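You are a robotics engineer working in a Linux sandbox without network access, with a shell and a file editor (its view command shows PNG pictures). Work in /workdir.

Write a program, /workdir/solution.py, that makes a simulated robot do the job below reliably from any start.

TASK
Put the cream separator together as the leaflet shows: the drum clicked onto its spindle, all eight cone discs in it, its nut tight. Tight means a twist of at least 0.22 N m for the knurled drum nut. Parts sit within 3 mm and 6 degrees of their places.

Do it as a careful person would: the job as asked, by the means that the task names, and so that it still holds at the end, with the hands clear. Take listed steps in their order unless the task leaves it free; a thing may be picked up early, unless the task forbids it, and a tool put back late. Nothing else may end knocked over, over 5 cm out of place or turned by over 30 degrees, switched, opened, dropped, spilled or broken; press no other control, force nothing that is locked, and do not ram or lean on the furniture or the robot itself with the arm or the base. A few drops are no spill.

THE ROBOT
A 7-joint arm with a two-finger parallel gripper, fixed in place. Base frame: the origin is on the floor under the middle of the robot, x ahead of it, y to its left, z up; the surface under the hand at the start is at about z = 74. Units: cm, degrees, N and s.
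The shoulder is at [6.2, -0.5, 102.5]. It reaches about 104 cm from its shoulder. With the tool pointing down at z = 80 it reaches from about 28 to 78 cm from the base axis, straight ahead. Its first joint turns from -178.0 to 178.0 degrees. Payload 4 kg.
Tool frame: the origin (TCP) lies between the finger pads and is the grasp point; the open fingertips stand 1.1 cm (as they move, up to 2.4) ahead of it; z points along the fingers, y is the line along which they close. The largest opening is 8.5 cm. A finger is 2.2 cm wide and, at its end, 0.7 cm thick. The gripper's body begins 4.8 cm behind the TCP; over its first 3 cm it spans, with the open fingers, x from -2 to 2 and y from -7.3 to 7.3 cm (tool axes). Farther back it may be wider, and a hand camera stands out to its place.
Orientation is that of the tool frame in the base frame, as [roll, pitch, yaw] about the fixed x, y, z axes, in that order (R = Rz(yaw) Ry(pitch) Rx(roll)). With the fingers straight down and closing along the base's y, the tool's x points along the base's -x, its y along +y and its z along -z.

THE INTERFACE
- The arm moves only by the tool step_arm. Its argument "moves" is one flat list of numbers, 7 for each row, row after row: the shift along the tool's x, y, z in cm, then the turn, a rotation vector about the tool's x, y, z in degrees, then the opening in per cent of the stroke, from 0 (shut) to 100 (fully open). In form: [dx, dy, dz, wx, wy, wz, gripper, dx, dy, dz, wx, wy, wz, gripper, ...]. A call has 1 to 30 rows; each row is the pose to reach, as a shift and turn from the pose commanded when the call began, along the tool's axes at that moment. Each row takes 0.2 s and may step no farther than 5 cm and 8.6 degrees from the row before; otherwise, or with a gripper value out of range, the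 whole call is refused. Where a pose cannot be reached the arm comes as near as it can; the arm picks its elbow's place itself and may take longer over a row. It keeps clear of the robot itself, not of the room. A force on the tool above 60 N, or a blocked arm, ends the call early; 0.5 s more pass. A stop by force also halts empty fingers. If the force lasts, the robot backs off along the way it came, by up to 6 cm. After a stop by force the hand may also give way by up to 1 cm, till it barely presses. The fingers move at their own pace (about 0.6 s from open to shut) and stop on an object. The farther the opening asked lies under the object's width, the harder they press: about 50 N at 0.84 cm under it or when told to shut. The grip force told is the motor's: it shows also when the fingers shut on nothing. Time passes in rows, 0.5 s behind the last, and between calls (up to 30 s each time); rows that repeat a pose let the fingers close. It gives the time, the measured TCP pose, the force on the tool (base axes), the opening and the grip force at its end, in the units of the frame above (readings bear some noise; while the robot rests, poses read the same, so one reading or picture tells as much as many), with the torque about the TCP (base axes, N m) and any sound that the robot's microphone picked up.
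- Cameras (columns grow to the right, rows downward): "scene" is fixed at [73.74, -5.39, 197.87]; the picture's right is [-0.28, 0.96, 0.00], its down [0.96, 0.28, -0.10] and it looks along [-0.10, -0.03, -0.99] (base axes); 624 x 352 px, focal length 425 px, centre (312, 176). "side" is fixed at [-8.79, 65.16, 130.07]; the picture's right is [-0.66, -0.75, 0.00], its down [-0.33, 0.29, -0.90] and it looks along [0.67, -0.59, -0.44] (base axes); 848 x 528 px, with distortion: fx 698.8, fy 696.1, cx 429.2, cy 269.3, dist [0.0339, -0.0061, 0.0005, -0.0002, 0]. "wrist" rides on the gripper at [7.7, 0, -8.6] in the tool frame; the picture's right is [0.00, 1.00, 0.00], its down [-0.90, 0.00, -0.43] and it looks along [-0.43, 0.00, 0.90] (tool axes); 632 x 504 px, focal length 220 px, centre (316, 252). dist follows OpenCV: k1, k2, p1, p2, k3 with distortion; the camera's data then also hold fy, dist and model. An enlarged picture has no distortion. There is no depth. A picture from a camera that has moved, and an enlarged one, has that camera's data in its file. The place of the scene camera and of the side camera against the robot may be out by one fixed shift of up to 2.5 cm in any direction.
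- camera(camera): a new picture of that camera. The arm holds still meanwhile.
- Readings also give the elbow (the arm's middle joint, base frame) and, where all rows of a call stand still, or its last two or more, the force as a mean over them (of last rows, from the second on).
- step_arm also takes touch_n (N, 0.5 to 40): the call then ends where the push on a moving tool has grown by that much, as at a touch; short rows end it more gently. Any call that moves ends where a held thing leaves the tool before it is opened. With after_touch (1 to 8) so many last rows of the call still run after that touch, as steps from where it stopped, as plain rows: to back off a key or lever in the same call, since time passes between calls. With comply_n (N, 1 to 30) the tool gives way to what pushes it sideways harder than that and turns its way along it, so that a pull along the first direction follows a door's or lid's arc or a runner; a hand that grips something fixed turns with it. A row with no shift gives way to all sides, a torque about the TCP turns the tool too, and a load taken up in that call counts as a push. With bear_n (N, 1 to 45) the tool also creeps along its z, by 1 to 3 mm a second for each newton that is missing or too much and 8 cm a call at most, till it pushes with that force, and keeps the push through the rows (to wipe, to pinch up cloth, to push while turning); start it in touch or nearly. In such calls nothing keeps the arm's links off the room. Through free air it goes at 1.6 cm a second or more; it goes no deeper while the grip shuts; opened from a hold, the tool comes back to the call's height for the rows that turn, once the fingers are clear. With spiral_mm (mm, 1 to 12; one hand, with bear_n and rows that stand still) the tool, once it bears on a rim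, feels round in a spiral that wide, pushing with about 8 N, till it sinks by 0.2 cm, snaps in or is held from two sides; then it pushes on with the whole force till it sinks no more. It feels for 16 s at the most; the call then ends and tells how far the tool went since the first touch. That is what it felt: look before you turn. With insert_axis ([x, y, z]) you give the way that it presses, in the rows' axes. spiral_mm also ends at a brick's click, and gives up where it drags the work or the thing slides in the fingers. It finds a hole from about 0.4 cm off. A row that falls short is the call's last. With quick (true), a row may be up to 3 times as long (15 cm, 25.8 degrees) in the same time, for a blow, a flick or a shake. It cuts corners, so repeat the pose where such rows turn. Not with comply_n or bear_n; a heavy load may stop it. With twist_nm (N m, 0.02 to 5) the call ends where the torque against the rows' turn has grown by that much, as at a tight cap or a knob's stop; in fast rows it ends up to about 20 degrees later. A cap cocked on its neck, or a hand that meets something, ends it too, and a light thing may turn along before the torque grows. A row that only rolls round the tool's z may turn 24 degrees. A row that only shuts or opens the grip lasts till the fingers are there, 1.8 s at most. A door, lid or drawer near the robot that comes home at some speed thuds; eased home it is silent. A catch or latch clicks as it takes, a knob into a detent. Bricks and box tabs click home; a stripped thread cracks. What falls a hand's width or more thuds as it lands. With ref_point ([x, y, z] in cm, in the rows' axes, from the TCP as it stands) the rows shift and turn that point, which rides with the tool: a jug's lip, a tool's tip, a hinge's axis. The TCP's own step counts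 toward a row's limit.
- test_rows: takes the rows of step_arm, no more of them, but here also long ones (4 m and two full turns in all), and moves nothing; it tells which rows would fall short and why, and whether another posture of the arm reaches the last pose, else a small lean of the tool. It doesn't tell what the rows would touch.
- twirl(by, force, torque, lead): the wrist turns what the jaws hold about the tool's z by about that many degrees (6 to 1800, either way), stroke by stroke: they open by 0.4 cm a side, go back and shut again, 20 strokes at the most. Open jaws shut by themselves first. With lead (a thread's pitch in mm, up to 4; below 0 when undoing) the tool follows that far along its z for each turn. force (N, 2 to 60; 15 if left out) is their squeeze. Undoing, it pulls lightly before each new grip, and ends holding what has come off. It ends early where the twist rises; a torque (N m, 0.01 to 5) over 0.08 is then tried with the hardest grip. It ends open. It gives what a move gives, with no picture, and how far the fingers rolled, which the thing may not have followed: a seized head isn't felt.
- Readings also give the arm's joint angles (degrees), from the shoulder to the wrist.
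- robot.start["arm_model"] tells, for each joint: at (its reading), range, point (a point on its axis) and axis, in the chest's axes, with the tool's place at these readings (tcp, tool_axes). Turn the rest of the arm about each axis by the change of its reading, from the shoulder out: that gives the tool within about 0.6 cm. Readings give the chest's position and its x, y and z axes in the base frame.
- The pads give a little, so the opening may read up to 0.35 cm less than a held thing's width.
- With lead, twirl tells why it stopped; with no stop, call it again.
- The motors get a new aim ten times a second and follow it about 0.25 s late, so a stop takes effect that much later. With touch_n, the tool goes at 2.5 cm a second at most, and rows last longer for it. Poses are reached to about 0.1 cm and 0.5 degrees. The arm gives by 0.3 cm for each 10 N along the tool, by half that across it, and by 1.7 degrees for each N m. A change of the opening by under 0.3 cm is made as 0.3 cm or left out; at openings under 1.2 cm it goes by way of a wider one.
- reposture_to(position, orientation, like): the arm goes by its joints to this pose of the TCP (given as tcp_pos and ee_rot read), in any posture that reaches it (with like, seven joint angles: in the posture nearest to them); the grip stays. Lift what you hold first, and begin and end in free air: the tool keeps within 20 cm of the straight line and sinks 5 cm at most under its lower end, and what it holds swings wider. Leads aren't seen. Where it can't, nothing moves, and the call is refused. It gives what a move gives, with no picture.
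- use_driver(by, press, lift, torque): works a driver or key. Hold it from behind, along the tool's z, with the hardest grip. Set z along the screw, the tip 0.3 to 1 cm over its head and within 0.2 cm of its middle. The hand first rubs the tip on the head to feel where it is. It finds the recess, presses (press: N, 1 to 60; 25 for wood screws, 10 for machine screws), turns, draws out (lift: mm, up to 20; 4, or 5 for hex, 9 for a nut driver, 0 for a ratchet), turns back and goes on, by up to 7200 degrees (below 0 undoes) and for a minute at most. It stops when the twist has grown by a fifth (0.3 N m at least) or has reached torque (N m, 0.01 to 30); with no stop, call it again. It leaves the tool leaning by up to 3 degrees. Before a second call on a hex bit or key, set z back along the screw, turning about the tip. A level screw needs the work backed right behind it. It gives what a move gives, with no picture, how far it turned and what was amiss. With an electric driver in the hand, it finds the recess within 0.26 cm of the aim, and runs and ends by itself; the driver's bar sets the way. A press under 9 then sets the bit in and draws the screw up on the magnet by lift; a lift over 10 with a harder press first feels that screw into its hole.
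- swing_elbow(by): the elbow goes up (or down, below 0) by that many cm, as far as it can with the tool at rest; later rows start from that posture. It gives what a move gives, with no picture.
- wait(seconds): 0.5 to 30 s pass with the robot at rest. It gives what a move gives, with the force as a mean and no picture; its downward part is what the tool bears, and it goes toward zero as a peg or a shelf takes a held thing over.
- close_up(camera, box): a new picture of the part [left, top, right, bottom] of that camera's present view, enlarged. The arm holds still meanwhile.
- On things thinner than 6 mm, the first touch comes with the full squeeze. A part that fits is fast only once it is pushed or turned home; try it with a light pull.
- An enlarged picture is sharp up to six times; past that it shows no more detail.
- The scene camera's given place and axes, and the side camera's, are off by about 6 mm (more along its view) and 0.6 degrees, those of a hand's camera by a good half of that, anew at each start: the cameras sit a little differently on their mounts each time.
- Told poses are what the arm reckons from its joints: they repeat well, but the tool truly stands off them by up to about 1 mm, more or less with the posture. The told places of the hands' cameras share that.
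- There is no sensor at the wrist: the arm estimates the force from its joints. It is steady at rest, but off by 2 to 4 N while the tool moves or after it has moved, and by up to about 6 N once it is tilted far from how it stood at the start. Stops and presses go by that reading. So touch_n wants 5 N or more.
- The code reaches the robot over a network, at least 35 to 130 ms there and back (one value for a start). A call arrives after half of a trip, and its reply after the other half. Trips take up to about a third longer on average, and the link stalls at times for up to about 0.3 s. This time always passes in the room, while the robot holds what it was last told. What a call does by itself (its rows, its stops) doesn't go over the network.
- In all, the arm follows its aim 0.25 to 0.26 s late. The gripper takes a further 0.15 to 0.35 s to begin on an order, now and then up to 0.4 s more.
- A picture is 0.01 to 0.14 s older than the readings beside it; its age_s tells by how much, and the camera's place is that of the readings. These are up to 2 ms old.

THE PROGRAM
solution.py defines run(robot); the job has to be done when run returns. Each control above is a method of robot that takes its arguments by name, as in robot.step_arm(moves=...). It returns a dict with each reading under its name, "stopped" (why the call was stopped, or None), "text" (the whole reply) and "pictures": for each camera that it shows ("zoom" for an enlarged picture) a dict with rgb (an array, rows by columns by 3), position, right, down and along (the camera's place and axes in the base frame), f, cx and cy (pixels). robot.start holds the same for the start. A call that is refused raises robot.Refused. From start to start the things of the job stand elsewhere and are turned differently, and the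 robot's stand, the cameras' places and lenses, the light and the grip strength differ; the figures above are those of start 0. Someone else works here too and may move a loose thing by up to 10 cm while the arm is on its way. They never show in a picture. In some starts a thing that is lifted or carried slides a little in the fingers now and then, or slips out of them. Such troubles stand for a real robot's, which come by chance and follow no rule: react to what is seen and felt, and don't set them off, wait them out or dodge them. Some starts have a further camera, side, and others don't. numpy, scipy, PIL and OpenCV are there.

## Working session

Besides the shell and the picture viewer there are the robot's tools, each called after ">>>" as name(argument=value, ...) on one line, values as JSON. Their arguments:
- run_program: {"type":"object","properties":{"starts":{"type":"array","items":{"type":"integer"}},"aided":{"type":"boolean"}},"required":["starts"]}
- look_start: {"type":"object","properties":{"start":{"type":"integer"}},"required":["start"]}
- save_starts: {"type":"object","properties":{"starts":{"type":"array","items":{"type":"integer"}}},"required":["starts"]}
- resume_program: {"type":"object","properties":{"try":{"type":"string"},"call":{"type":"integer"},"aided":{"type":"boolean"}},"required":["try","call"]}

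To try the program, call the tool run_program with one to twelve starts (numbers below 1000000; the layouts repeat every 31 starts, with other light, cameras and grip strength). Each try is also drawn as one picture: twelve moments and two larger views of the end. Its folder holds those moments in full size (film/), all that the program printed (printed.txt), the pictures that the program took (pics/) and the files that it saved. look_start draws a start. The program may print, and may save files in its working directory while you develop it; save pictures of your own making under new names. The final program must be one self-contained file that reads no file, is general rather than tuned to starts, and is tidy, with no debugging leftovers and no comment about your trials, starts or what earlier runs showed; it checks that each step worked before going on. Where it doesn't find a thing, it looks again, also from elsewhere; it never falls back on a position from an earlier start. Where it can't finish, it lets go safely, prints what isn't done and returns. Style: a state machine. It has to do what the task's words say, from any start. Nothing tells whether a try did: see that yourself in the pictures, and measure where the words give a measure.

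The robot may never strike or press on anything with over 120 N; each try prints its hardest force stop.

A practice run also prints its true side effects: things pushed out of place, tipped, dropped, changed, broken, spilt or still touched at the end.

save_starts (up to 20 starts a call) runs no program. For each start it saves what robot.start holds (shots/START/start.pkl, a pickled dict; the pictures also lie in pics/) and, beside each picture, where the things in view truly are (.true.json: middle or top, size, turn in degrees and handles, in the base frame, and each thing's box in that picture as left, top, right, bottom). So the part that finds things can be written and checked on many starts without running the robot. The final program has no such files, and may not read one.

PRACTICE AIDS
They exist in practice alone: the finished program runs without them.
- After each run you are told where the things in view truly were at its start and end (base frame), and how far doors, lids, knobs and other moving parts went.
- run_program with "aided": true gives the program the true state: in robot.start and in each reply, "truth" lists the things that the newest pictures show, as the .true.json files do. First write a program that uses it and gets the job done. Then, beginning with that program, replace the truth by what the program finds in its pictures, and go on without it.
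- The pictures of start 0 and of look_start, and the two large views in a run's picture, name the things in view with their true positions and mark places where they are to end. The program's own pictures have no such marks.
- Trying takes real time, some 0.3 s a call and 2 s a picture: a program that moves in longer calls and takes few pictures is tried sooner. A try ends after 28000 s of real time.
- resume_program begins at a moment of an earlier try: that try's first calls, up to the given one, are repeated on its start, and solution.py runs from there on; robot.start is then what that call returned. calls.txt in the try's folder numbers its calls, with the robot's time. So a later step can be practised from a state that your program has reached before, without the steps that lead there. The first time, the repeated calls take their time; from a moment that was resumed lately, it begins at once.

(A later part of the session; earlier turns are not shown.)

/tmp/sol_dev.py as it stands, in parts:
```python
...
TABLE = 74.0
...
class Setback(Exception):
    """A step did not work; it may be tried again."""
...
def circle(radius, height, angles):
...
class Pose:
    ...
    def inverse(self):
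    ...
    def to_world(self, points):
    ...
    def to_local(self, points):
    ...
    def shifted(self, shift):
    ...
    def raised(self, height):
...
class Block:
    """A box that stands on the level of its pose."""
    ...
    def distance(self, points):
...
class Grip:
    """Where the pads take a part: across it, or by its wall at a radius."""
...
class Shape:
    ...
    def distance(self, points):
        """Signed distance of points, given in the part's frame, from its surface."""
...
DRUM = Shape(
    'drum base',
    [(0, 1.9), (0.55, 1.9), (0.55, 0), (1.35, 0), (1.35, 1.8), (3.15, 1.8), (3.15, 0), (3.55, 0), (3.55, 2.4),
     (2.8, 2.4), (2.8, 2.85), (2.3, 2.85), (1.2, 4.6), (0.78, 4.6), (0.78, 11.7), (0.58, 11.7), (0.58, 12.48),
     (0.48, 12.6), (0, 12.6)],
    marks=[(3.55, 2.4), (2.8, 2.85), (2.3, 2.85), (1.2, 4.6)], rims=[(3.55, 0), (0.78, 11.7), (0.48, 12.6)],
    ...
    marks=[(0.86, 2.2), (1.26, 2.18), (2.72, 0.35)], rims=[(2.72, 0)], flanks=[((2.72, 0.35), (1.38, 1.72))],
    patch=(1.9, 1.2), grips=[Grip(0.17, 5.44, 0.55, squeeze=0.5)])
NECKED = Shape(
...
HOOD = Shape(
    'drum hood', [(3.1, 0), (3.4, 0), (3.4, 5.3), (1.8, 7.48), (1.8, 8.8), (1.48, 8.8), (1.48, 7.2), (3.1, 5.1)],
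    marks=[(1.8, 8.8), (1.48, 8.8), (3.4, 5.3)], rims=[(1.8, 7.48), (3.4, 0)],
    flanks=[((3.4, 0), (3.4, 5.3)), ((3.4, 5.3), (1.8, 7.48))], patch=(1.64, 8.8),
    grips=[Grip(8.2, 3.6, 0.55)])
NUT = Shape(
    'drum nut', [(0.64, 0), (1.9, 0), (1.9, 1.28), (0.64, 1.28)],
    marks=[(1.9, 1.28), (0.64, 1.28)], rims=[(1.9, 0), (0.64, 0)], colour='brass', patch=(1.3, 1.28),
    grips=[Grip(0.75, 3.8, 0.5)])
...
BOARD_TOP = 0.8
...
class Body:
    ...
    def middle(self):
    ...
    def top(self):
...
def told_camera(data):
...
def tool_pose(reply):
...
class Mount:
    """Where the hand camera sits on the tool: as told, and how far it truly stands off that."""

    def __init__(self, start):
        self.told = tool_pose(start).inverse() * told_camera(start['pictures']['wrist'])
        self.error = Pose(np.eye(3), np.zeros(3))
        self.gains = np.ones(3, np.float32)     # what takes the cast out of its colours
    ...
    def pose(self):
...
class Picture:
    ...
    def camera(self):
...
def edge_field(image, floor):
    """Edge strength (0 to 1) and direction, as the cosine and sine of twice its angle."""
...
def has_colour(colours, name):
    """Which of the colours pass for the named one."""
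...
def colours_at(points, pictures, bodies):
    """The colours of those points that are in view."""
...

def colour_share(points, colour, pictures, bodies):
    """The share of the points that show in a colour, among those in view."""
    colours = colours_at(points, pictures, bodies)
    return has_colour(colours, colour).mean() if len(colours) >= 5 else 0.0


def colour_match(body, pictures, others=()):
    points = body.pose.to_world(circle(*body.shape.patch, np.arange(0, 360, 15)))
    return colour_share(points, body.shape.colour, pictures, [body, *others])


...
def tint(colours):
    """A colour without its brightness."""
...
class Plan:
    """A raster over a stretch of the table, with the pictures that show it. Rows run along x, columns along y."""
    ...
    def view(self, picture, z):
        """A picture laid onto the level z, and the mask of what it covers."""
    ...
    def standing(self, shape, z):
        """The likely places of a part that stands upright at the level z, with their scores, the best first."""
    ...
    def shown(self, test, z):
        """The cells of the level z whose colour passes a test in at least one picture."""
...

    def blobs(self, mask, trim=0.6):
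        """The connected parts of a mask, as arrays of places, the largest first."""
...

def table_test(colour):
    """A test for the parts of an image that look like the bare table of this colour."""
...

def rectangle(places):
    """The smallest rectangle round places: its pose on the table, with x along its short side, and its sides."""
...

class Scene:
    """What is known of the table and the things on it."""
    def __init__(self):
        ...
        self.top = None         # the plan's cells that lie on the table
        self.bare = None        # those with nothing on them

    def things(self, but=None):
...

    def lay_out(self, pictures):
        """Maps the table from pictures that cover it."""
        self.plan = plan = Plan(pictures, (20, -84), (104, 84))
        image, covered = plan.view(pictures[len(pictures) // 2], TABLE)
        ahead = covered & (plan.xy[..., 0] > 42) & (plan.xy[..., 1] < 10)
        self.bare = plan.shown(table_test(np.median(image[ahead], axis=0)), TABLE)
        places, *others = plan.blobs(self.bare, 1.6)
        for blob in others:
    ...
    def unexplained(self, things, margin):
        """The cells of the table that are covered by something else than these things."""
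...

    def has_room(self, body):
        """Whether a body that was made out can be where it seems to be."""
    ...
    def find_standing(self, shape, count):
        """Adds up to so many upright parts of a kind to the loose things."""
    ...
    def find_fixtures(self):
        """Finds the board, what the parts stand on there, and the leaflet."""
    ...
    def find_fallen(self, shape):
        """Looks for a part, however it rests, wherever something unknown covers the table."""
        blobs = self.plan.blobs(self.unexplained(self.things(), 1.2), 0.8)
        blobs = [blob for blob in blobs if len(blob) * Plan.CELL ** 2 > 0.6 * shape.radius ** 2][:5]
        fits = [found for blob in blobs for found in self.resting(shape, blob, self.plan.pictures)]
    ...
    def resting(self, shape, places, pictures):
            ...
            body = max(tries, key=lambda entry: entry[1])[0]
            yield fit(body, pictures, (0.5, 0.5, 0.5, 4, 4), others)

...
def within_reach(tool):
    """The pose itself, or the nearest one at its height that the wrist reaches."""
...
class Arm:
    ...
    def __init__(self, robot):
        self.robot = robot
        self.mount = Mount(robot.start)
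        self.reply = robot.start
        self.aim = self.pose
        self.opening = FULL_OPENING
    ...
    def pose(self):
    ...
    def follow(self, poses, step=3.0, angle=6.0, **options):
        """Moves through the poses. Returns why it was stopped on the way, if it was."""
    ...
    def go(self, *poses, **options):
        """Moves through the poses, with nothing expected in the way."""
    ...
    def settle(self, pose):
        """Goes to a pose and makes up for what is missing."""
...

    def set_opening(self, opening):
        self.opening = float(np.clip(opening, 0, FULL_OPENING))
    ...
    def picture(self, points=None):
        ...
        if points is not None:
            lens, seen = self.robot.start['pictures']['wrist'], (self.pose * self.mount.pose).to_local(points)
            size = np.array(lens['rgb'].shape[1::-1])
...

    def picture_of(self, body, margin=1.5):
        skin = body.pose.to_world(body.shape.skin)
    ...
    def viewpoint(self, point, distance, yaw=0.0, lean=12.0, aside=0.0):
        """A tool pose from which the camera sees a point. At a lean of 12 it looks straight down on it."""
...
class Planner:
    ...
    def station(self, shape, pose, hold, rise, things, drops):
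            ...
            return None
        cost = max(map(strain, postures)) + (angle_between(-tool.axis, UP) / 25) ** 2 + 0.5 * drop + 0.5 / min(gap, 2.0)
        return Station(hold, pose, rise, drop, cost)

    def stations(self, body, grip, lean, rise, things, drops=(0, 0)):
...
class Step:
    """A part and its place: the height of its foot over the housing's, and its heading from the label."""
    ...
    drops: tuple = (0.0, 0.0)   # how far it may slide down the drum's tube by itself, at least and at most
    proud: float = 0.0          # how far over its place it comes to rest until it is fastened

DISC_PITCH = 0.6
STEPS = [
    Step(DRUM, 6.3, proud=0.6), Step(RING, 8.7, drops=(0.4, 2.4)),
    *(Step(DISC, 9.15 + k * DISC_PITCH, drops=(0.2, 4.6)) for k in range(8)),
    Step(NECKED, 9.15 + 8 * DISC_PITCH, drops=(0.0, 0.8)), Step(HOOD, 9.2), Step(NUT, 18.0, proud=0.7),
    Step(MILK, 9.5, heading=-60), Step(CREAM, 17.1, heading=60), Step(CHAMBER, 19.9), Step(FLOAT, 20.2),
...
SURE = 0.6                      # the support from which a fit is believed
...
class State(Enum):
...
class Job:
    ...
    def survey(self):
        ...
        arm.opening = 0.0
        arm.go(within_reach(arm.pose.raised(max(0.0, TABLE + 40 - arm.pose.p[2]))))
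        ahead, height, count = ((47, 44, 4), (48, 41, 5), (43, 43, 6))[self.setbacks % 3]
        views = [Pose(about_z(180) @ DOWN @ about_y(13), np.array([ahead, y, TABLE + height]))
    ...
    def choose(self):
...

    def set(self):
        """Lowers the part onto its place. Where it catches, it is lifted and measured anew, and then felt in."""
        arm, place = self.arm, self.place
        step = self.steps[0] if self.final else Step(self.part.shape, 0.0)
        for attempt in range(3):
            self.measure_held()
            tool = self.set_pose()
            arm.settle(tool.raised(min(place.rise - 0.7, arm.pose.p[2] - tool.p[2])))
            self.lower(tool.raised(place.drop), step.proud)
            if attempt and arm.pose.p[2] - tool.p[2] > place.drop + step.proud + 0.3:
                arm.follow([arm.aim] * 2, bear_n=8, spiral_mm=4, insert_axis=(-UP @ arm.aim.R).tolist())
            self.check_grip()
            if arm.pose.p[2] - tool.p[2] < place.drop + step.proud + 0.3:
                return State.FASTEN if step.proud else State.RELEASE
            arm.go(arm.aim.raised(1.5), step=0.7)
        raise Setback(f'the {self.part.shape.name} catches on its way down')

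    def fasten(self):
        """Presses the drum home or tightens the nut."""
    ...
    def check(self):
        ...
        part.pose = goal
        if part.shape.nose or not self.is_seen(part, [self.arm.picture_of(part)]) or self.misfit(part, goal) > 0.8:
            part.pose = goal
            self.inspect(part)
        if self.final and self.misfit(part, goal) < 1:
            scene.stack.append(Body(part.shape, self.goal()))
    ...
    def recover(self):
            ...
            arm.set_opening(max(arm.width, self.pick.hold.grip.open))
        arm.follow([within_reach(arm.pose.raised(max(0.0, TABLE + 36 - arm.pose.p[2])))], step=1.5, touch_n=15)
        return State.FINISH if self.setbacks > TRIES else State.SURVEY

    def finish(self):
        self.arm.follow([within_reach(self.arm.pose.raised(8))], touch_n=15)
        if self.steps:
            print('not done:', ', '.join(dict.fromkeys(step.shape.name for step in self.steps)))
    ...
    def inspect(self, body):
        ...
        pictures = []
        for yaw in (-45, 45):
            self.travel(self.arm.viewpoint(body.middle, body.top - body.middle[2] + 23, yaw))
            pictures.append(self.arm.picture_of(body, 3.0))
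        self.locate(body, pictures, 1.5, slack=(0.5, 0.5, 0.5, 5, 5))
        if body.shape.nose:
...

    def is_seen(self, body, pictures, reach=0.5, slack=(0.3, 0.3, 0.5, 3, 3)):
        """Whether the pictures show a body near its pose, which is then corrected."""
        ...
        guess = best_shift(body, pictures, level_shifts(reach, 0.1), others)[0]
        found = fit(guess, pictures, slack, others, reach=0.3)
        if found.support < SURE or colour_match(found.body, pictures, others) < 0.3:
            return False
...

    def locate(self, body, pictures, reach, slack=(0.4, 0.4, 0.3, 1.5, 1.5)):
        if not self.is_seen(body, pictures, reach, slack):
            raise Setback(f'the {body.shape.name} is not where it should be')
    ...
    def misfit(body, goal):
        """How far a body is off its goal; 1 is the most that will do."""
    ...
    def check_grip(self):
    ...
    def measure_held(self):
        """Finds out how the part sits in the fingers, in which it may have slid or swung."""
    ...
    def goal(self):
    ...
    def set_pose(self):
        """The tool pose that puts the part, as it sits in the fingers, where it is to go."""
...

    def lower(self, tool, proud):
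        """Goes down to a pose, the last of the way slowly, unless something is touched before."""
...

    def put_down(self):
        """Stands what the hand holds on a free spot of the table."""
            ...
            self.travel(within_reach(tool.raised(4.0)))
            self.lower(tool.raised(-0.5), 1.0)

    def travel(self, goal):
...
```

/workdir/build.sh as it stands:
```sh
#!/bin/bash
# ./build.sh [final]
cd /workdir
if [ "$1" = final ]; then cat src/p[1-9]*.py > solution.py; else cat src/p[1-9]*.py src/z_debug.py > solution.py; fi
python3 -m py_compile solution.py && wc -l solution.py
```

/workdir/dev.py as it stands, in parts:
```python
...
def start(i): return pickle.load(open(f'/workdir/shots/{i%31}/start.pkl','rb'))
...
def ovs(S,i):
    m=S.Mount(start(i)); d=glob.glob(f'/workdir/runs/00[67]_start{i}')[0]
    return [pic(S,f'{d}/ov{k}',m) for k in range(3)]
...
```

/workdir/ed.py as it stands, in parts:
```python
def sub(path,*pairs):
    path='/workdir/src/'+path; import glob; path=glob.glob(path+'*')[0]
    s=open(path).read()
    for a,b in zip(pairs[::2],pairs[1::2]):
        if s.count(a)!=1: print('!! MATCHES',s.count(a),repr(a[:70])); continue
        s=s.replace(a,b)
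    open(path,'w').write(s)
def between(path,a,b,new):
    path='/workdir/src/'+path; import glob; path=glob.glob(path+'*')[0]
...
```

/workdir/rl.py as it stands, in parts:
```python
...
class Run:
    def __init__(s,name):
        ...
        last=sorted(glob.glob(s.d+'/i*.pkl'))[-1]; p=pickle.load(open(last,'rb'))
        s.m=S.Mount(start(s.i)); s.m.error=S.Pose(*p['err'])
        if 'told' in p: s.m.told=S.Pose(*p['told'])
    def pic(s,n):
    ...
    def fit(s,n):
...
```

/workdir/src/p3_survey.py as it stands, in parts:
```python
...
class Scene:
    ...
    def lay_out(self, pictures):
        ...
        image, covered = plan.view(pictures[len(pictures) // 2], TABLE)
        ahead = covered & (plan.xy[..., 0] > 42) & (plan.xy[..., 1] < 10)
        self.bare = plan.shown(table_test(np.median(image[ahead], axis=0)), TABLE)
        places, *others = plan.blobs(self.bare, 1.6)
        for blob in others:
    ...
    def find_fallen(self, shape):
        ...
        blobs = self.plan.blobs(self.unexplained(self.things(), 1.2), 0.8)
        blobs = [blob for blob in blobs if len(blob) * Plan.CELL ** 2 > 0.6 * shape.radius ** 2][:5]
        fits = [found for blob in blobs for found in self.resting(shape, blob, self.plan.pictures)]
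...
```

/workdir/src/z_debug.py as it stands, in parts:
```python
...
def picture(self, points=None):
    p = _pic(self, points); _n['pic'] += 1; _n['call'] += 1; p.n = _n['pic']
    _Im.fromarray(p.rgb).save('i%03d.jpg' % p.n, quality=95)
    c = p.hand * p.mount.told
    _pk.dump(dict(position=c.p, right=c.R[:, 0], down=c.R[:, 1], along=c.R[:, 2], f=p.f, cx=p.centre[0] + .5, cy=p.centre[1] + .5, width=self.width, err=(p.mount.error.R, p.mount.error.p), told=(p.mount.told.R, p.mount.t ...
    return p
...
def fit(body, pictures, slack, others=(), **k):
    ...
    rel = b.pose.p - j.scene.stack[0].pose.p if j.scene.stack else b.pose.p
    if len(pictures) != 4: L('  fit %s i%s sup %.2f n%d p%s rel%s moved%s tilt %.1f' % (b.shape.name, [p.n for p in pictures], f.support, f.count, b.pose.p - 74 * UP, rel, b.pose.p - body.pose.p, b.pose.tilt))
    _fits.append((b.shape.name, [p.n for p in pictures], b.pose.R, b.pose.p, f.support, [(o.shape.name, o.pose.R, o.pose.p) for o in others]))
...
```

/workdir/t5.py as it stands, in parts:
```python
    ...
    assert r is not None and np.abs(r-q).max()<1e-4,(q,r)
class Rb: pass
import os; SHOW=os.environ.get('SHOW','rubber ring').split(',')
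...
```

```bash
cd /workdir && cat > e1.py <<'EOF'
from ed import *
sub('p2',"""    def __init__(self, start):
        self.told = tool_pose(start).inverse() * told_camera(start['pictures']['wrist'])
""","""    def __init__(self, reading, picture):
        self.told = tool_pose(reading).inverse() * told_camera(picture)
""")
sub('p4',"""        self.mount = Mount(robot.start)
        self.reply = robot.start
""","""        self.reply = robot.wait(seconds=0.5)
        self.lens = robot.camera(camera='wrist')['pictures']['wrist']
        self.mount = Mount(self.reply, self.lens)
""","lens, seen = self.robot.start['pictures']['wrist'], ","lens, seen = self.lens, ",
'''    def set_opening(self''','''    def rise(self, height):
        """Goes up to a height, or as near to it as the arm gets."""
        if self.pose.p[2] < height:
            self.follow([within_reach(self.pose.raised(height - self.pose.p[2]))], step=1.5, touch_n=15)

    def set_opening(self''',
'''    def picture_of(self''','''    def picture_of(self''')
sub('p5',"""+ 0.5 * drop + 0.5 / min(gap, 2.0)
""","""+ 0.5 * drop + 0.5 / min(gap, 2.0)
        cost += max(0, -hold.lean) / 12     # the camera sees best from above
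""")
sub('p1',"grips=[Grip(0.17, 5.44, 0.55, squeeze=0.5)])","grips=[Grip(0.17, 5.44, 0.55, squeeze=0.9)])")
sub('p3','''    """The share of the points that show in a colour, among those in view."""
    colours = colours_at(points, pictures, bodies)
    return has_colour(colours, colour).mean() if len(colours) >= 5 else 0.0


def colour_match(body, pictures, others=()):
    points = body.pose.to_world(circle(*body.shape.patch, np.arange(0, 360, 15)))
    return colour_share(points, body.shape.colour, pictures, [body, *others])
''','''    """The share of a body's patch that shows in its colour; 1 if too little of it is in view to tell."""
    colours = colours_at(body.pose.to_world(circle(*body.shape.patch, np.arange(0, 360, 10))), pictures, [body, *others])
    return has_colour(colours, body.shape.colour).mean() if len(colours) >= 6 else 1.0
''',"def colour_share(points, colour, pictures, bodies):","def colour_match(body, pictures, others=()):")
sub('p3','''    def blobs(self''','''    def nearest(self, test, z):
        """The same, in the picture taken nearest to each cell, and for each cell that picture's number."""
        views = [self.view(picture, z) for picture in self.pictures]
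        numbers = np.argmin([np.linalg.norm(self.xy - picture.camera.p[:2], axis=-1) + 1e3 * ~covered
                             for picture, (_, covered) in zip(self.pictures, views)], axis=0)
        return np.choose(numbers, [test(image) for image, _ in views]), numbers

    def blobs(self''')
between('p3',"def table_test(","def rectangle",'''def surface_test(colour):
    """A test for the parts of an image that look like a bare surface of this colour."""
    def test(image):
        smooth = np.hypot(*edge_field(image, 3.0)) < 0.6
        brighter = np.maximum(0, np.log((image.sum(-1) + 1) / colour.sum()) - 0.2)
        return smooth & (np.linalg.norm(tint(image) - tint(colour), axis=-1) + 0.5 * brighter < 0.17)
    return test


''')
between('p3',"    def lay_out(","        places, *others",'''    def lay_out(self, pictures):
        """Maps the table from pictures that cover it."""
        self.plan = plan = Plan(pictures, (20, -84), (104, 84))
        image, covered = plan.view(pictures[len(pictures) // 2], TABLE)
        self.is_bare = surface_test(np.median(image[covered & (plan.xy[..., 0] > 42) & (plan.xy[..., 1] < 10)], axis=0))
        self.bare = plan.shown(self.is_bare, TABLE)
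''')
sub('p3',"""        self.bare = None        # those with nothing on them
""","""        self.bare = None        # those that some picture shows with nothing on them
        self.is_bare = None     # the test for that
""",'''    def has_room(self''','''    def strays(self):
        """The places of the table and the board at which something shows that is not known."""
        plan = self.plan
        bare, numbers = plan.nearest(self.is_bare, TABLE)
        points = np.dstack([plan.xy, np.full(bare.shape, TABLE + 0.4)])
        edge = self.board.distance(points)
        wood = plan.nearest(lambda image: has_colour(image, 'wood'), TABLE + BOARD_TOP)[0]
        covered = self.top & ~np.where(edge < 0, wood, bare) & (np.abs(edge) > 0.39 * (edge < 0) + 0.9 * (edge >= 0))
        sights = np.array([picture.camera.p for picture in plan.pictures])[numbers[covered]] - points[covered]
        rays = points[covered] + sights / sights[:, 2:] * np.r_[0:6:1.0, 6:34:2.0][:, None, None]
        left = np.arange(rays.shape[1])
        for thing in self.things(but=self.board):
            left = left[thing.distance(rays[:, left]).min(0) > 0.7]
        strays = np.zeros_like(covered)
        strays[tuple(np.argwhere(covered)[left].T)] = True
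        return plan.blobs(ndimage.binary_closing(strays, iterations=2), 0.8)

    def has_room(self''',
"        blobs = self.plan.blobs(self.unexplained(self.things(), 1.2), 0.8)\n        blobs = [blob for blob in blobs if","        blobs = [blob for blob in self.strays() if",
"yield fit(body, pictures, (0.5, 0.5, 0.5, 4, 4), others)","yield fit(body, pictures, resting_slack(body), others)",
"class Scene:",'''def resting_slack(body):
    """How far a body that rests on something may be off, along its own axes and about them."""
    return (0.05, 0.5, 0.5, 5, 0.7) if 20 < body.pose.tilt < 160 else (0.5, 0.5, 0.3, 3, 3)


class Scene:''')
sub('p6',"""        arm.go(within_reach(arm.pose.raised(max(0.0, TABLE + 40 - arm.pose.p[2]))))
""","""        arm.rise(max([body.top + 9 for body in scene.stack] + [TABLE + 30]))
""","        arm.follow([within_reach(arm.pose.raised(max(0.0, TABLE + 36 - arm.pose.p[2])))], step=1.5, touch_n=15)\n","        arm.rise(max([body.top + 9 for body in self.scene.stack] + [TABLE + 30]))\n",
"        self.arm.follow([within_reach(self.arm.pose.raised(8))], touch_n=15)\n","        self.arm.rise(self.arm.pose.p[2] + 6)\n",
"""        for yaw in (-45, 45):
            self.travel(self.arm.viewpoint(body.middle, body.top - body.middle[2] + 23, yaw))
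""","""        for yaw, aside in ((-20, -18), (20, 18)):
            self.travel(self.arm.viewpoint(body.middle, body.top - body.middle[2] + 24, yaw, aside=aside))
""","self.locate(body, pictures, 1.5, slack=(0.5, 0.5, 0.5, 5, 5))","self.locate(body, pictures, 1.5)",
"def is_seen(self, body, pictures, reach=0.5, slack=(0.3, 0.3, 0.5, 3, 3)):","def is_seen(self, body, pictures, reach):",
"found = fit(guess, pictures, slack, others, reach=0.3)\n        if found.support < SURE or","found = fit(guess, pictures, resting_slack(body), others, reach=0.3)\n        if found.support < (SURE if body.pose.tilt < 20 else 0.45) or",
"""    def locate(self, body, pictures, reach, slack=(0.4, 0.4, 0.3, 1.5, 1.5)):
        if not self.is_seen(body, pictures, reach, slack):""","""    def locate(self, body, pictures, reach):
        if not self.is_seen(body, pictures, reach):""",
"self.is_seen(part, [self.arm.picture_of(part)])","self.is_seen(part, [self.arm.picture_of(part)], 0.5)",
"""    proud: float = 0.0  ""","""    entry: float = 0.8          # how far over its place the close fit begins
    proud: float = 0.0  """,
"Step(DRUM, 6.3, proud=0.6)","Step(DRUM, 6.3, entry=1.5, proud=0.6)",
"DISC_PITCH, drops=(0.2, 4.6)) for","DISC_PITCH, drops=(0.2, 4.6), entry=7.15 - k * DISC_PITCH) for",
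"drops=(0.0, 0.8)), Step(HOOD, 9.2), Step(NUT, 18.0, proud=0.7)","drops=(0.0, 0.8), entry=2.35),\n    Step(HOOD, 9.1, entry=1.3), Step(NUT, 17.9, proud=0.8)",
"            self.lower(tool.raised(-0.5), 1.0)","            self.lower(tool, -0.5, 0.8)")
between('p6',"    def set(self)","    def fasten",'''    def set(self):
        """Lowers the part onto its place. Where it catches, it is lifted, measured anew and tried a little aside."""
        arm, place = self.arm, self.place
        step = self.steps[0] if self.final else Step(self.part.shape, 0.0)
        for aside in [np.zeros(3)] * 2 + list(circle(0.12, 0, [0, 180, 90, 270])):
            self.measure_held()
            tool = self.set_pose().shifted(aside)
            arm.settle(tool.raised(min(place.rise - 0.7, arm.pose.p[2] - tool.p[2])))
            self.lower(tool, place.drop, step.entry)
            self.check_grip()
            if arm.pose.p[2] - tool.p[2] < place.drop + step.proud + 0.35:
                return State.FASTEN if step.proud else State.RELEASE
            arm.go(arm.aim.raised(1.2), step=0.6)
        raise Setback(f'the {self.part.shape.name} catches on its way down')

''')
between('p6',"    def lower(self","    def put_down",'''    def lower(self, tool, end, entry):
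        """Goes down to a height over a pose, slowly at the height entry and at the end, unless it touches before."""
        height, way = self.arm.pose.p[2] - tool.p[2], []
        while height > end:
            height -= 0.1 if abs(height - entry - 0.15) < 0.65 else 0.15 if height < end + 0.7 else 0.4
            way.append(tool.raised(max(height, end - 0.05)))
        self.arm.follow(way, touch_n=6.5)

''')
sub('p6',"""        if self.final and self.misfit(part, goal) < 1:""","""        if part.pose.p[2] < goal.p[2] - 0.4:
            raise Setback(f'the {part.shape.name} is not in its place')
        if self.final and self.misfit(part, goal) < 1:""")
sub('z_debug',"    _Im.fromarray(p.rgb)","    if p.n in (5, 6, 7): L('  hand-tcp', p.hand.to_local(self.pose.p))\n    _Im.fromarray(p.rgb)","told=(p.mount.told.R, p.mount.told.p))","told=(p.mount.told.R, p.mount.told.p), gains=p.mount.gains)",
"if len(pictures) != 4: L(","if len(pictures) < 4 or k.get('free_mount') or f.support > .4: L(")
EOF
python3 e1.py; sed -i "s/S.Mount(start(s.i))/S.Mount(start(s.i),start(s.i)['pictures']['wrist'])/; s/^        if 'told' in p: .*/&\n        if 'gains' in p: s.m.gains=p['gains']/" rl.py; sed -i "s/S.Mount(start(i))/S.Mount(start(i),start(i)['pictures']['wrist'])/" dev.py
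sed -i "s/^class Rb: pass/class Rb:\n    def wait(s,**k): return s.start\n    def camera(s,**k): return s.start/" t5.py
cat > t6.py <<'EOF'
"""t6.py RUN[:a:b] or start-number ... : survey replay"""
from rl import *
import sys
ims=[]; _f=S.fit; sup=[]
def f2(*a,**k): r=_f(*a,**k); sup.append((round(r.support,2),round(r.body.pose.tilt))); return r
for name in sys.argv[1:]:
    sc=S.Scene()
    if name.isdigit():
        ps=ovs(S,int(name)); sc.lay_out(ps); H=sc.plan.standing(S.HOUSING,74)[0][0]; sc.stack=[S.fit(H,ps,(1,1,.1,.01,.01),reach=.8,free_mount=True).body]
    else:
        n,a,b=(name.split(':')+[1,4])[:3]; R=Run(n); ps=[R.pic(n) for n in range(int(a),int(b)+1)]; sc.stack=[R.fit(5)[0]]
    sc.lay_out(ps); S.fit=f2; sup.clear(); t=time.time()
    for sh in S.SEARCH_ORDER: sc.find_standing(sh,8 if sh is S.DISC else 1)
    sc.find_fixtures(); blobs=sc.strays(); miss=[sh for sh in S.SEARCH_ORDER if sum(b.shape is sh for b in sc.loose)<(8 if sh is S.DISC else 1)]
    for sh in miss: sc.find_fallen(sh)
    S.fit=_f; print(name,len(sc.loose),[m.name for m in miss],sc.loose[-1].pose.p,[int(len(b)*.04) for b in blobs[:5]],[(float(a),b) for a,b in sorted(sup)[::-1][:3]],'%.0fs'%(time.time()-t))
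    im=np.zeros(sc.top.shape+(3,),np.uint8); num=sc.plan.nearest(sc.is_bare,74)[1]
    for k,p in enumerate(ps): v,c=sc.plan.view(p,75); im[num==k]=v[num==k]
    for b in blobs: ix=tuple(np.rint((b-sc.plan.low)/.2).astype(int).T); im[ix]=im[ix]//2+np.array([127,0,0],np.uint8)
    P=np.concatenate([sc.plan.xy,np.full(sc.top.shape+(1,),74.5)],-1)
    for th in sc.things():
        d=np.min([th.distance(P+[0,0,z]) for z in ((0,1,2,3,5) if isinstance(th,S.Body) else (0,))],0); im[np.abs(d-.1)<.1]=(255,0,255)
    im[cv2.morphologyEx(np.uint8(sc.top),cv2.MORPH_GRADIENT,np.ones((2,2)))>0]=(0,255,0)
    ims.append(im[::-1,::-1][30:-30,30:-30].copy())
mont(ims,'v/a.png',min(len(ims),3),1 if len(ims)<3 else .68,sys.argv[1:])
EOF
nproc; python3 t6.py 013_start2 013_start2:12:16 013_start0:12:16 013_start14 1 5 6 10 12
```

```text
2
013_start2 19 ['drum base'] [ 53.55 -10.32  78.11] [108, 23, 17, 17, 16] [(0.6, 107), (0.42, 179), (0.4, 1)] 58s
013_start2:12:16 19 ['drum base'] [ 53.53 -10.37  78.08] [151, 103, 59, 36, 16] [(0.57, 106), (0.52, 180), (0.49, 106)] 67s
013_start0:12:16 19 ['drum base'] [ 58.96 -21.76  78.06] [95, 63, 38, 24, 23] [(0.55, 106), (0.36, 1), (0.35, 178)] 73s
013_start14 19 [] [48.2  5.8 74. ] [88, 60, 33, 19, 16] [] 33s
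1 19 ['drum base'] [ 57.35 -16.11  78.05] [120, 75, 60, 36, 27] [(0.53, 179), (0.49, 107), (0.48, 106)] 42s
5 19 ['drum base'] [45.12 -6.97 78.07] [102, 77, 35, 22, 22] [(0.68, 106), (0.44, 180), (0.43, 179)] 49s
6 19 ['drum base'] [46.4  -2.21 78.06] [139, 55, 42, 41, 37] [(0.6, 107), (0.39, 180), (0.39, 179)] 49s
10 19 ['drum base'] [46.56  1.06 78.11] [113, 95, 76, 73, 25] [(0.56, 107), (0.53, 106), (0.45, 180)] 44s
12 19 ['drum base'] [41.58  0.61 78.06] [105, 58, 52, 34, 32] [(0.69, 107), (0.39, 179), (0.39, 178)] 54s
```

View /workdir/v/a.png

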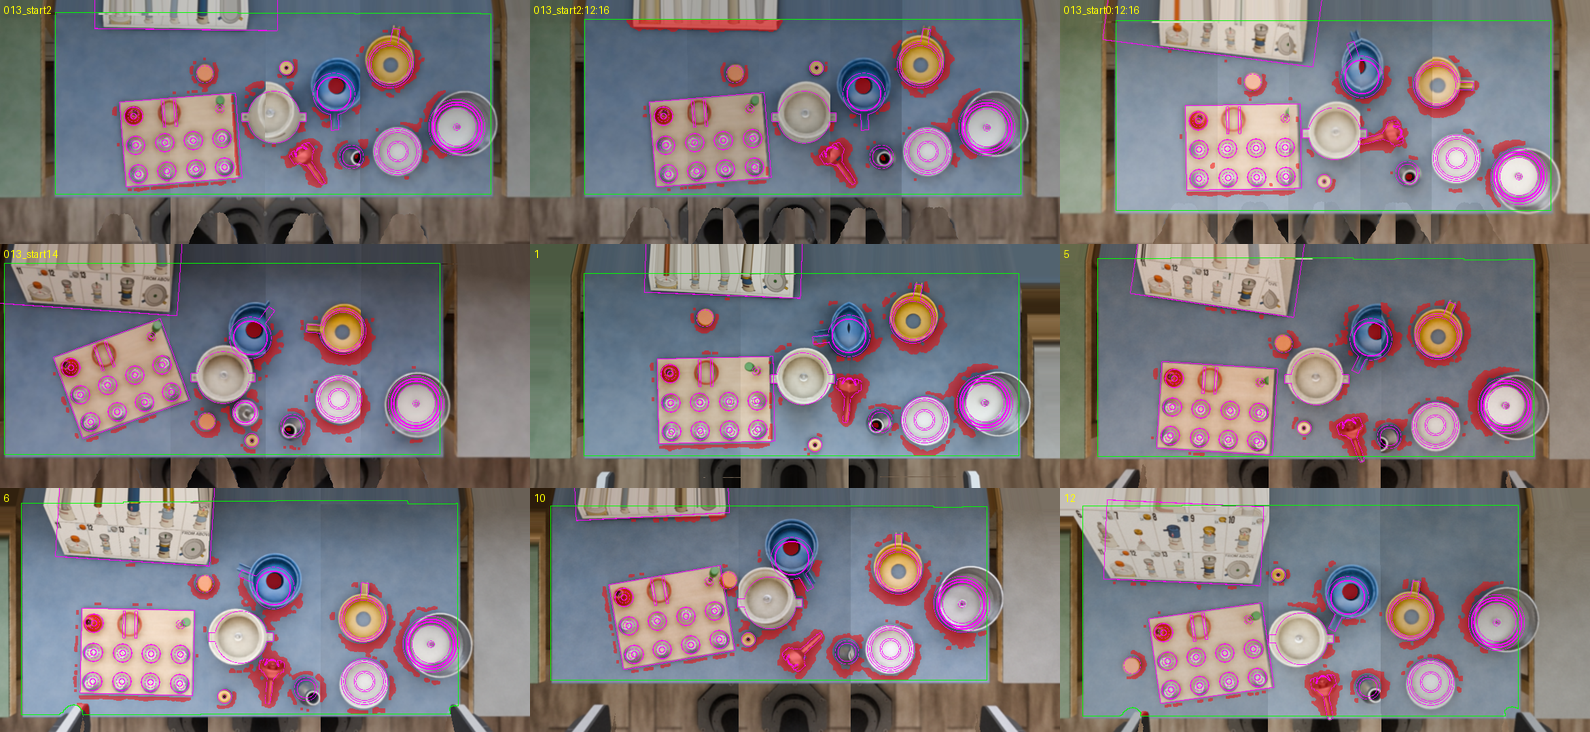

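```bash
cd /workdir && cat > e1.py <<'EOF'
from ed import *
between('p3',"    def strays(self)","    def has_room",'''    def strays(self):
        """The stretches of the table and the board on which edges show that belong to nothing known."""
        plan = self.plan
        edges, numbers = plan.nearest(lambda image: ~is_smooth(image), TABLE + 0.4)
        points = np.dstack([plan.xy, np.full(edges.shape, TABLE + 0.4)])
        flat_board = Block(self.board.pose.raised(-5), (*self.board.size[:2], 10))
        edges &= ndimage.binary_erosion(self.top, iterations=4) & (np.abs(flat_board.distance(points)) > 1.0)
        sights = np.array([picture.camera.p for picture in plan.pictures])[numbers[edges]] - points[edges]
        rays = points[edges] + sights / sights[:, 2:] * np.r_[0:6:1.0, 6:34:2.0][:, None, None]
        left = np.arange(rays.shape[1])
        for thing in self.things(but=self.board):
            left = left[thing.distance(rays[:, left]).min(0) > 0.9]
        strays = np.zeros_like(edges)
        strays[tuple(np.argwhere(edges)[left].T)] = True
        return plan.blobs(ndimage.binary_closing(strays, iterations=5), 0.6)

''')
between('p3',"def surface_test(","        brighter",'''def is_smooth(image):
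    return np.hypot(*edge_field(image, 3.0)) < 0.6


def table_test(colour):
    """A test for the parts of an image that look like the bare table of this colour."""
    def test(image):
''')
sub('p3',"return smooth & (np","return is_smooth(image) & (np",
"""        self.is_bare = surface_test(np.median(image[covered & (plan.xy[..., 0] > 42) & (plan.xy[..., 1] < 10)], axis=0))
        self.bare = plan.shown(self.is_bare, TABLE)
""","""        ahead = covered & (plan.xy[..., 0] > 42) & (plan.xy[..., 1] < 10)
        self.bare = plan.shown(table_test(np.median(image[ahead], axis=0)), TABLE)
""","        self.is_bare = None     # the test for that\n","",
"0.6 * shape.radius ** 2][:5]","0.5 * shape.radius ** 2][:4]")
EOF
python3 e1.py; sed -i 's/sc.is_bare/S.is_smooth/' t6.py; (python3 t6.py 013_start2:12:16 013_start0:12:16 013_start14 1 10 12 )
```

```text
013_start2:12:16 19 ['drum base'] [ 53.53 -10.36  78.09] [125, 116, 63, 38, 16] [(0.57, 106), (0.52, 180), (0.47, 0)] 68s
013_start0:12:16 19 ['drum base'] [ 58.97 -21.76  78.06] [101, 65, 48, 38, 30] [(0.55, 106), (0.37, 179), (0.34, 3)] 61s
013_start14 19 [] [48.2  5.8 74. ] [102, 97, 44, 26, 19] [] 29s
1 19 ['drum base'] [ 57.35 -16.1   78.07] [134, 129, 61, 38, 31] [(0.54, 179), (0.49, 107), (0.37, 107)] 36s
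10 19 ['drum base'] [46.57  1.06 78.09] [211, 194, 81, 77, 38] [(0.56, 106), (0.47, 2), (0.42, 180)] 37s
12 19 ['drum base'] [41.62  0.6  78.06] [181, 58, 58, 47, 23] [(0.51, 107), (0.42, 179), (0.39, 180)] 41s
```

View /workdir/v/a.png

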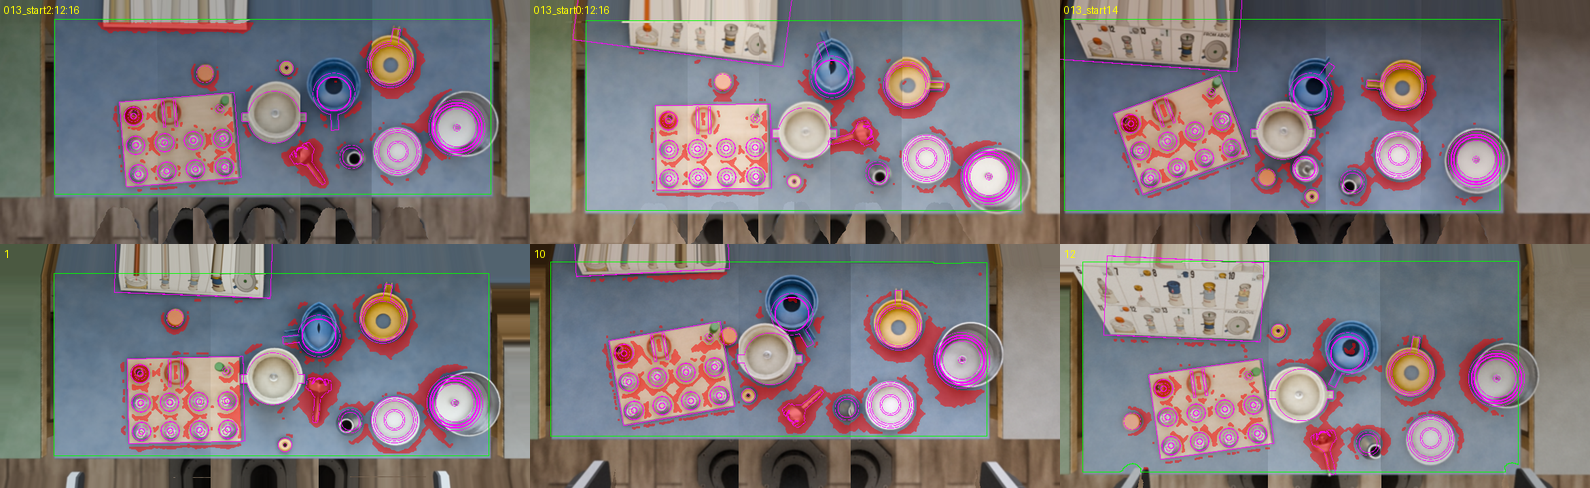

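```bash
cd /workdir && cat > e1.py <<'EOF'
from ed import *
sub('p3','''def is_smooth(image):
    return np.hypot(*edge_field(image, 3.0)) < 0.6''','''def is_smooth(image, slope=3.0):
    return np.hypot(*edge_field(image, slope)) < 0.6''',"~is_smooth(image), TABLE + 0.4","~is_smooth(image, 9.0), TABLE + 0.4")
EOF
python3 e1.py; (python3 t6.py 013_start2:12:16 013_start0:12:16 013_start14 1 10 12 ); ./build.sh
```

```text
013_start2:12:16 19 ['drum base'] [ 53.53 -10.37  78.07] [61, 39] [(0.58, 106), (0.39, 0), (0.38, 180)] 47s
013_start0:12:16 19 ['drum base'] [ 58.97 -21.74  78.1 ] [50, 2, 0] [(0.55, 106), (0.37, 0), (0.29, 179)] 47s
013_start14 19 [] [48.2  5.8 74. ] [0, 0] [] 31s
1 19 ['drum base'] [ 57.35 -16.1   78.08] [27, 20, 1, 1, 0] [(0.49, 107), (0.4, 107), (0.39, 1)] 29s
10 19 ['drum base'] [46.57  1.06 78.12] [49, 1] [(0.57, 106), (0.36, 2), (0.29, 179)] 27s
12 19 ['drum base'] [41.58  0.61 78.08] [58, 0] [(0.68, 107), (0.42, 2), (0.36, 179)] 28s
1698 solution.py
```

View /workdir/v/a.png

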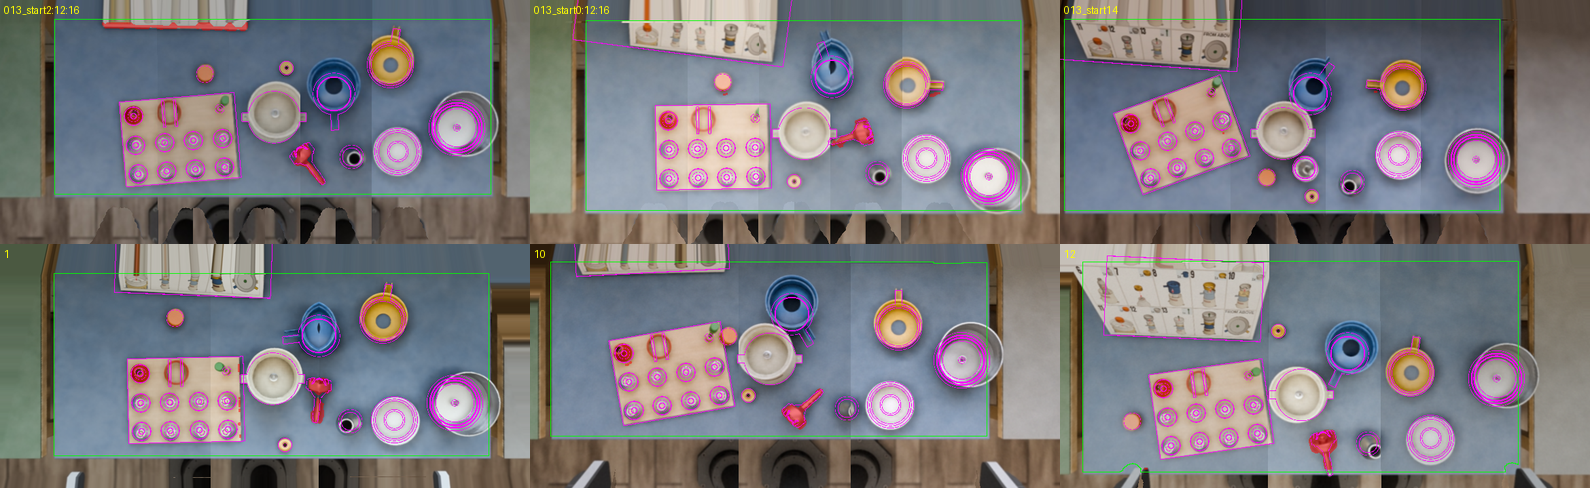

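```bash
cd /workdir && sed -i 's/binary_closing(strays, iterations=5)/binary_closing(strays, iterations=7)/' src/p3_survey.py && ./build.sh
```

```text
1698 solution.py
```

>>> run_program(starts=[2,14,0])

```text
start 2: the program ran to its end; ended at 613 s after 292 calls; force stops 0; side effects: none; picture: runs/014_start2/film.png
truly, at the start (base frame, cm): rubber ring middle [64.5, 28.0, 76.0], turned -86.0 degrees; cone disc middle [46.7, 37.2, 77.1], turned -86.0 degrees; cone disc middle [47.4, 28.7, 77.1], turned -86.0 degrees; cone disc middle [48.0, 20.3, 77.1], turned -86.0 degrees; cone disc middle [48.7, 11.8, 77.1], turned -86.0 degrees; cone disc middle [55.2, 37.9, 77.1], turned -86.0 degrees; cone disc middle [55.8, 29.4, 77.1], turned -86.0 degrees; cone disc middle [56.5, 20.9, 77.1], turned -86.0 degrees; cone disc middle [57.1, 12.4, 77.1], turned -86.0 degrees; necked disc middle [63.7, 38.5, 77.8], turned -86.0 degrees; drum hood middle [51.5, -25.6, 78.4], turned -105.0 degrees; milk spout middle [68.3, -20.5, 78.2], turned -89.0 degrees; cream spout middle [80.9, -37.4, 75.8], turned 80.0 degrees; float chamber middle [53.2, -39.3, 75.9], turned -90.0 degrees; float middle [76.0, 17.4, 75.1], turned -18.0 degrees; milk tank middle [60.3, -56.6, 78.2], turned -95.0 degrees
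truly, at the end (base frame, cm): rubber ring middle [63.3, -2.9, 82.8], turned 172.0 degrees; cone disc middle [46.7, 37.2, 77.1], turned -86.0 degrees; cone disc middle [47.4, 28.7, 77.1], turned -86.0 degrees; cone disc middle [50.3, -11.9, 75.1], turned -101.0 degrees; cone disc middle [63.4, -2.8, 84.8], turned -101.0 degrees; cone disc middle [55.2, 37.9, 77.1], turned -86.0 degrees; cone disc middle [55.8, 29.4, 77.1], turned -86.0 degrees; cone disc middle [63.4, -2.8, 85.4], turned -101.0 degrees; cone disc middle [63.4, -2.8, 84.2], turned -100.0 degrees; necked disc middle [63.7, 38.5, 77.8], turned -86.0 degrees; drum hood middle [51.5, -25.6, 78.4], turned -105.0 degrees; milk spout middle [68.3, -20.5, 78.2], turned -89.0 degrees; cream spout middle [80.9, -37.4, 75.8], turned 80.0 degrees; float chamber middle [53.2, -39.3, 75.9], turned -90.0 degrees; float middle [76.0, 17.4, 75.1], turned -18.0 degrees; milk tank middle [60.3, -56.6, 78.2], turned -95.0 degrees
set: the cone disc catches on its way down
plan: no hold was found for the cone disc
plan: no hold was found for the cone disc
plan: no hold was found for the cone disc
plan: no hold was found for the cone disc
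not done: cone disc, necked disc, drum hood, drum nut, milk spout, cream spout, float chamber, float, milk tank, plug

start 14: the program ran to its end; ended at 465 s after 191 calls; force stops 0; side effects: none; picture: runs/014_start14/film.png
truly, at the start (base frame, cm): rubber ring middle [64.9, 47.2, 76.0], turned -70.0 degrees; cone disc middle [45.3, 51.3, 77.1], turned -70.0 degrees; cone disc middle [48.2, 43.3, 77.1], turned -70.0 degrees; cone disc middle [51.1, 35.3, 77.1], turned -70.0 degrees; cone disc middle [54.0, 27.3, 77.1], turned -70.0 degrees; cone disc middle [53.3, 54.2, 77.1], turned -70.0 degrees; cone disc middle [56.2, 46.2, 77.1], turned -70.0 degrees; cone disc middle [59.1, 38.2, 77.1], turned -70.0 degrees; cone disc middle [62.0, 30.2, 77.1], turned -70.0 degrees; necked disc middle [61.3, 57.1, 77.8], turned -70.0 degrees; drum hood middle [44.1, -8.3, 78.4], turned 74.0 degrees; milk spout middle [71.5, 3.1, 78.2], turned 54.0 degrees; cream spout middle [72.1, -21.1, 75.8], turned 175.0 degrees; float chamber middle [52.0, -21.8, 75.9], turned -92.0 degrees; float middle [45.4, 16.9, 75.1], turned -119.0 degrees; milk tank middle [50.6, -44.6, 78.2], turned -111.0 degrees
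truly, at the end (base frame, cm): rubber ring middle [58.4, 12.2, 82.8], turned -175.0 degrees; cone disc middle [45.3, 51.3, 77.1], turned -70.0 degrees; cone disc middle [48.2, 43.3, 77.1], turned -70.0 degrees; cone disc middle [51.1, 35.3, 77.1], turned -70.0 degrees; cone disc middle [58.4, 12.2, 84.2], turned -85.0 degrees; cone disc middle [53.3, 54.2, 77.1], turned -70.0 degrees; cone disc middle [56.2, 46.2, 77.1], turned -70.0 degrees; cone disc middle [59.1, 38.2, 77.1], turned -70.0 degrees; cone disc middle [58.3, -5.9, 75.1], turned -86.0 degrees; necked disc middle [61.3, 57.1, 77.8], turned -70.0 degrees; drum hood middle [44.1, -8.3, 78.4], turned 74.0 degrees; milk spout middle [71.5, 3.1, 78.2], turned 54.0 degrees; cream spout middle [72.1, -21.1, 75.8], turned 175.0 degrees; float chamber middle [52.0, -21.8, 75.9], turned -92.0 degrees; float middle [45.4, 16.9, 75.1], turned -119.0 degrees; milk tank middle [50.6, -44.6, 78.2], turned -111.0 degrees
set: the cone disc catches on its way down
plan: no hold was found for the cone disc
plan: no hold was found for the cone disc
plan: no hold was found for the cone disc
plan: no hold was found for the cone disc
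not done: cone disc, necked disc, drum hood, drum nut, milk spout, cream spout, float chamber, float, milk tank, plug

start 0: the program ran to its end; ended at 542 s after 196 calls; force stops 0; side effects: none; picture: runs/014_start0/film.png
truly, at the start (base frame, cm): rubber ring middle [62.4, 26.8, 76.0], turned -89.0 degrees; cone disc middle [45.2, 37.0, 77.1], turned -89.0 degrees; cone disc middle [45.4, 28.5, 77.1], turned -89.0 degrees; cone disc middle [45.6, 20.0, 77.1], turned -89.0 degrees; cone disc middle [45.8, 11.5, 77.1], turned -89.0 degrees; cone disc middle [53.7, 37.2, 77.1], turned -89.0 degrees; cone disc middle [53.9, 28.7, 77.1], turned -89.0 degrees; cone disc middle [54.1, 20.2, 77.1], turned -89.0 degrees; cone disc middle [54.3, 11.7, 77.1], turned -89.0 degrees; necked disc middle [62.2, 37.3, 77.8], turned -89.0 degrees; drum hood middle [46.8, -24.4, 78.4], turned 42.0 degrees; milk spout middle [77.0, -10.3, 78.2], turned 109.0 degrees; cream spout middle [72.8, -35.1, 75.8], turned -2.0 degrees; float chamber middle [51.1, -38.9, 75.9], turned -99.0 degrees; float middle [73.4, 21.2, 75.1], turned -116.0 degrees; milk tank middle [45.8, -57.0, 78.2], turned -92.0 degrees
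truly, at the end (base frame, cm): rubber ring middle [58.5, -3.0, 83.0], turned -160.0 degrees; cone disc middle [45.2, 37.0, 77.1], turned -89.0 degrees; cone disc middle [45.4, 28.5, 77.1], turned -89.0 degrees; cone disc middle [45.6, 20.0, 77.1], turned -89.0 degrees; cone disc middle [45.8, 11.5, 77.1], turned -89.0 degrees; cone disc middle [53.7, 37.2, 77.1], turned -89.0 degrees; cone disc middle [53.9, 28.7, 77.1], turned -89.0 degrees; cone disc middle [54.1, 20.2, 77.1], turned -89.0 degrees; cone disc middle [54.3, 11.7, 77.1], turned -89.0 degrees; necked disc middle [62.2, 37.3, 77.8], turned -89.0 degrees; drum hood middle [46.8, -24.4, 78.4], turned 42.0 degrees; milk spout middle [77.0, -10.3, 78.2], turned 109.0 degrees; cream spout middle [72.8, -35.1, 75.8], turned -2.0 degrees; float chamber middle [51.1, -38.9, 75.9], turned -99.0 degrees; float middle [73.4, 21.2, 75.1], turned -116.0 degrees; milk tank middle [45.8, -57.0, 78.2], turned -92.0 degrees
set: the drum base does not sit right in the fingers
choose: the drum base was not found
plan: no hold was found for the cone disc
plan: no hold was found for the cone disc
plan: no hold was found for the cone disc
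plan: no hold was found for the cone disc
plan: no hold was found for the cone disc
not done: cone disc, necked disc, drum hood, drum nut, milk spout, cream spout, float chamber, float, milk tank, plug
```

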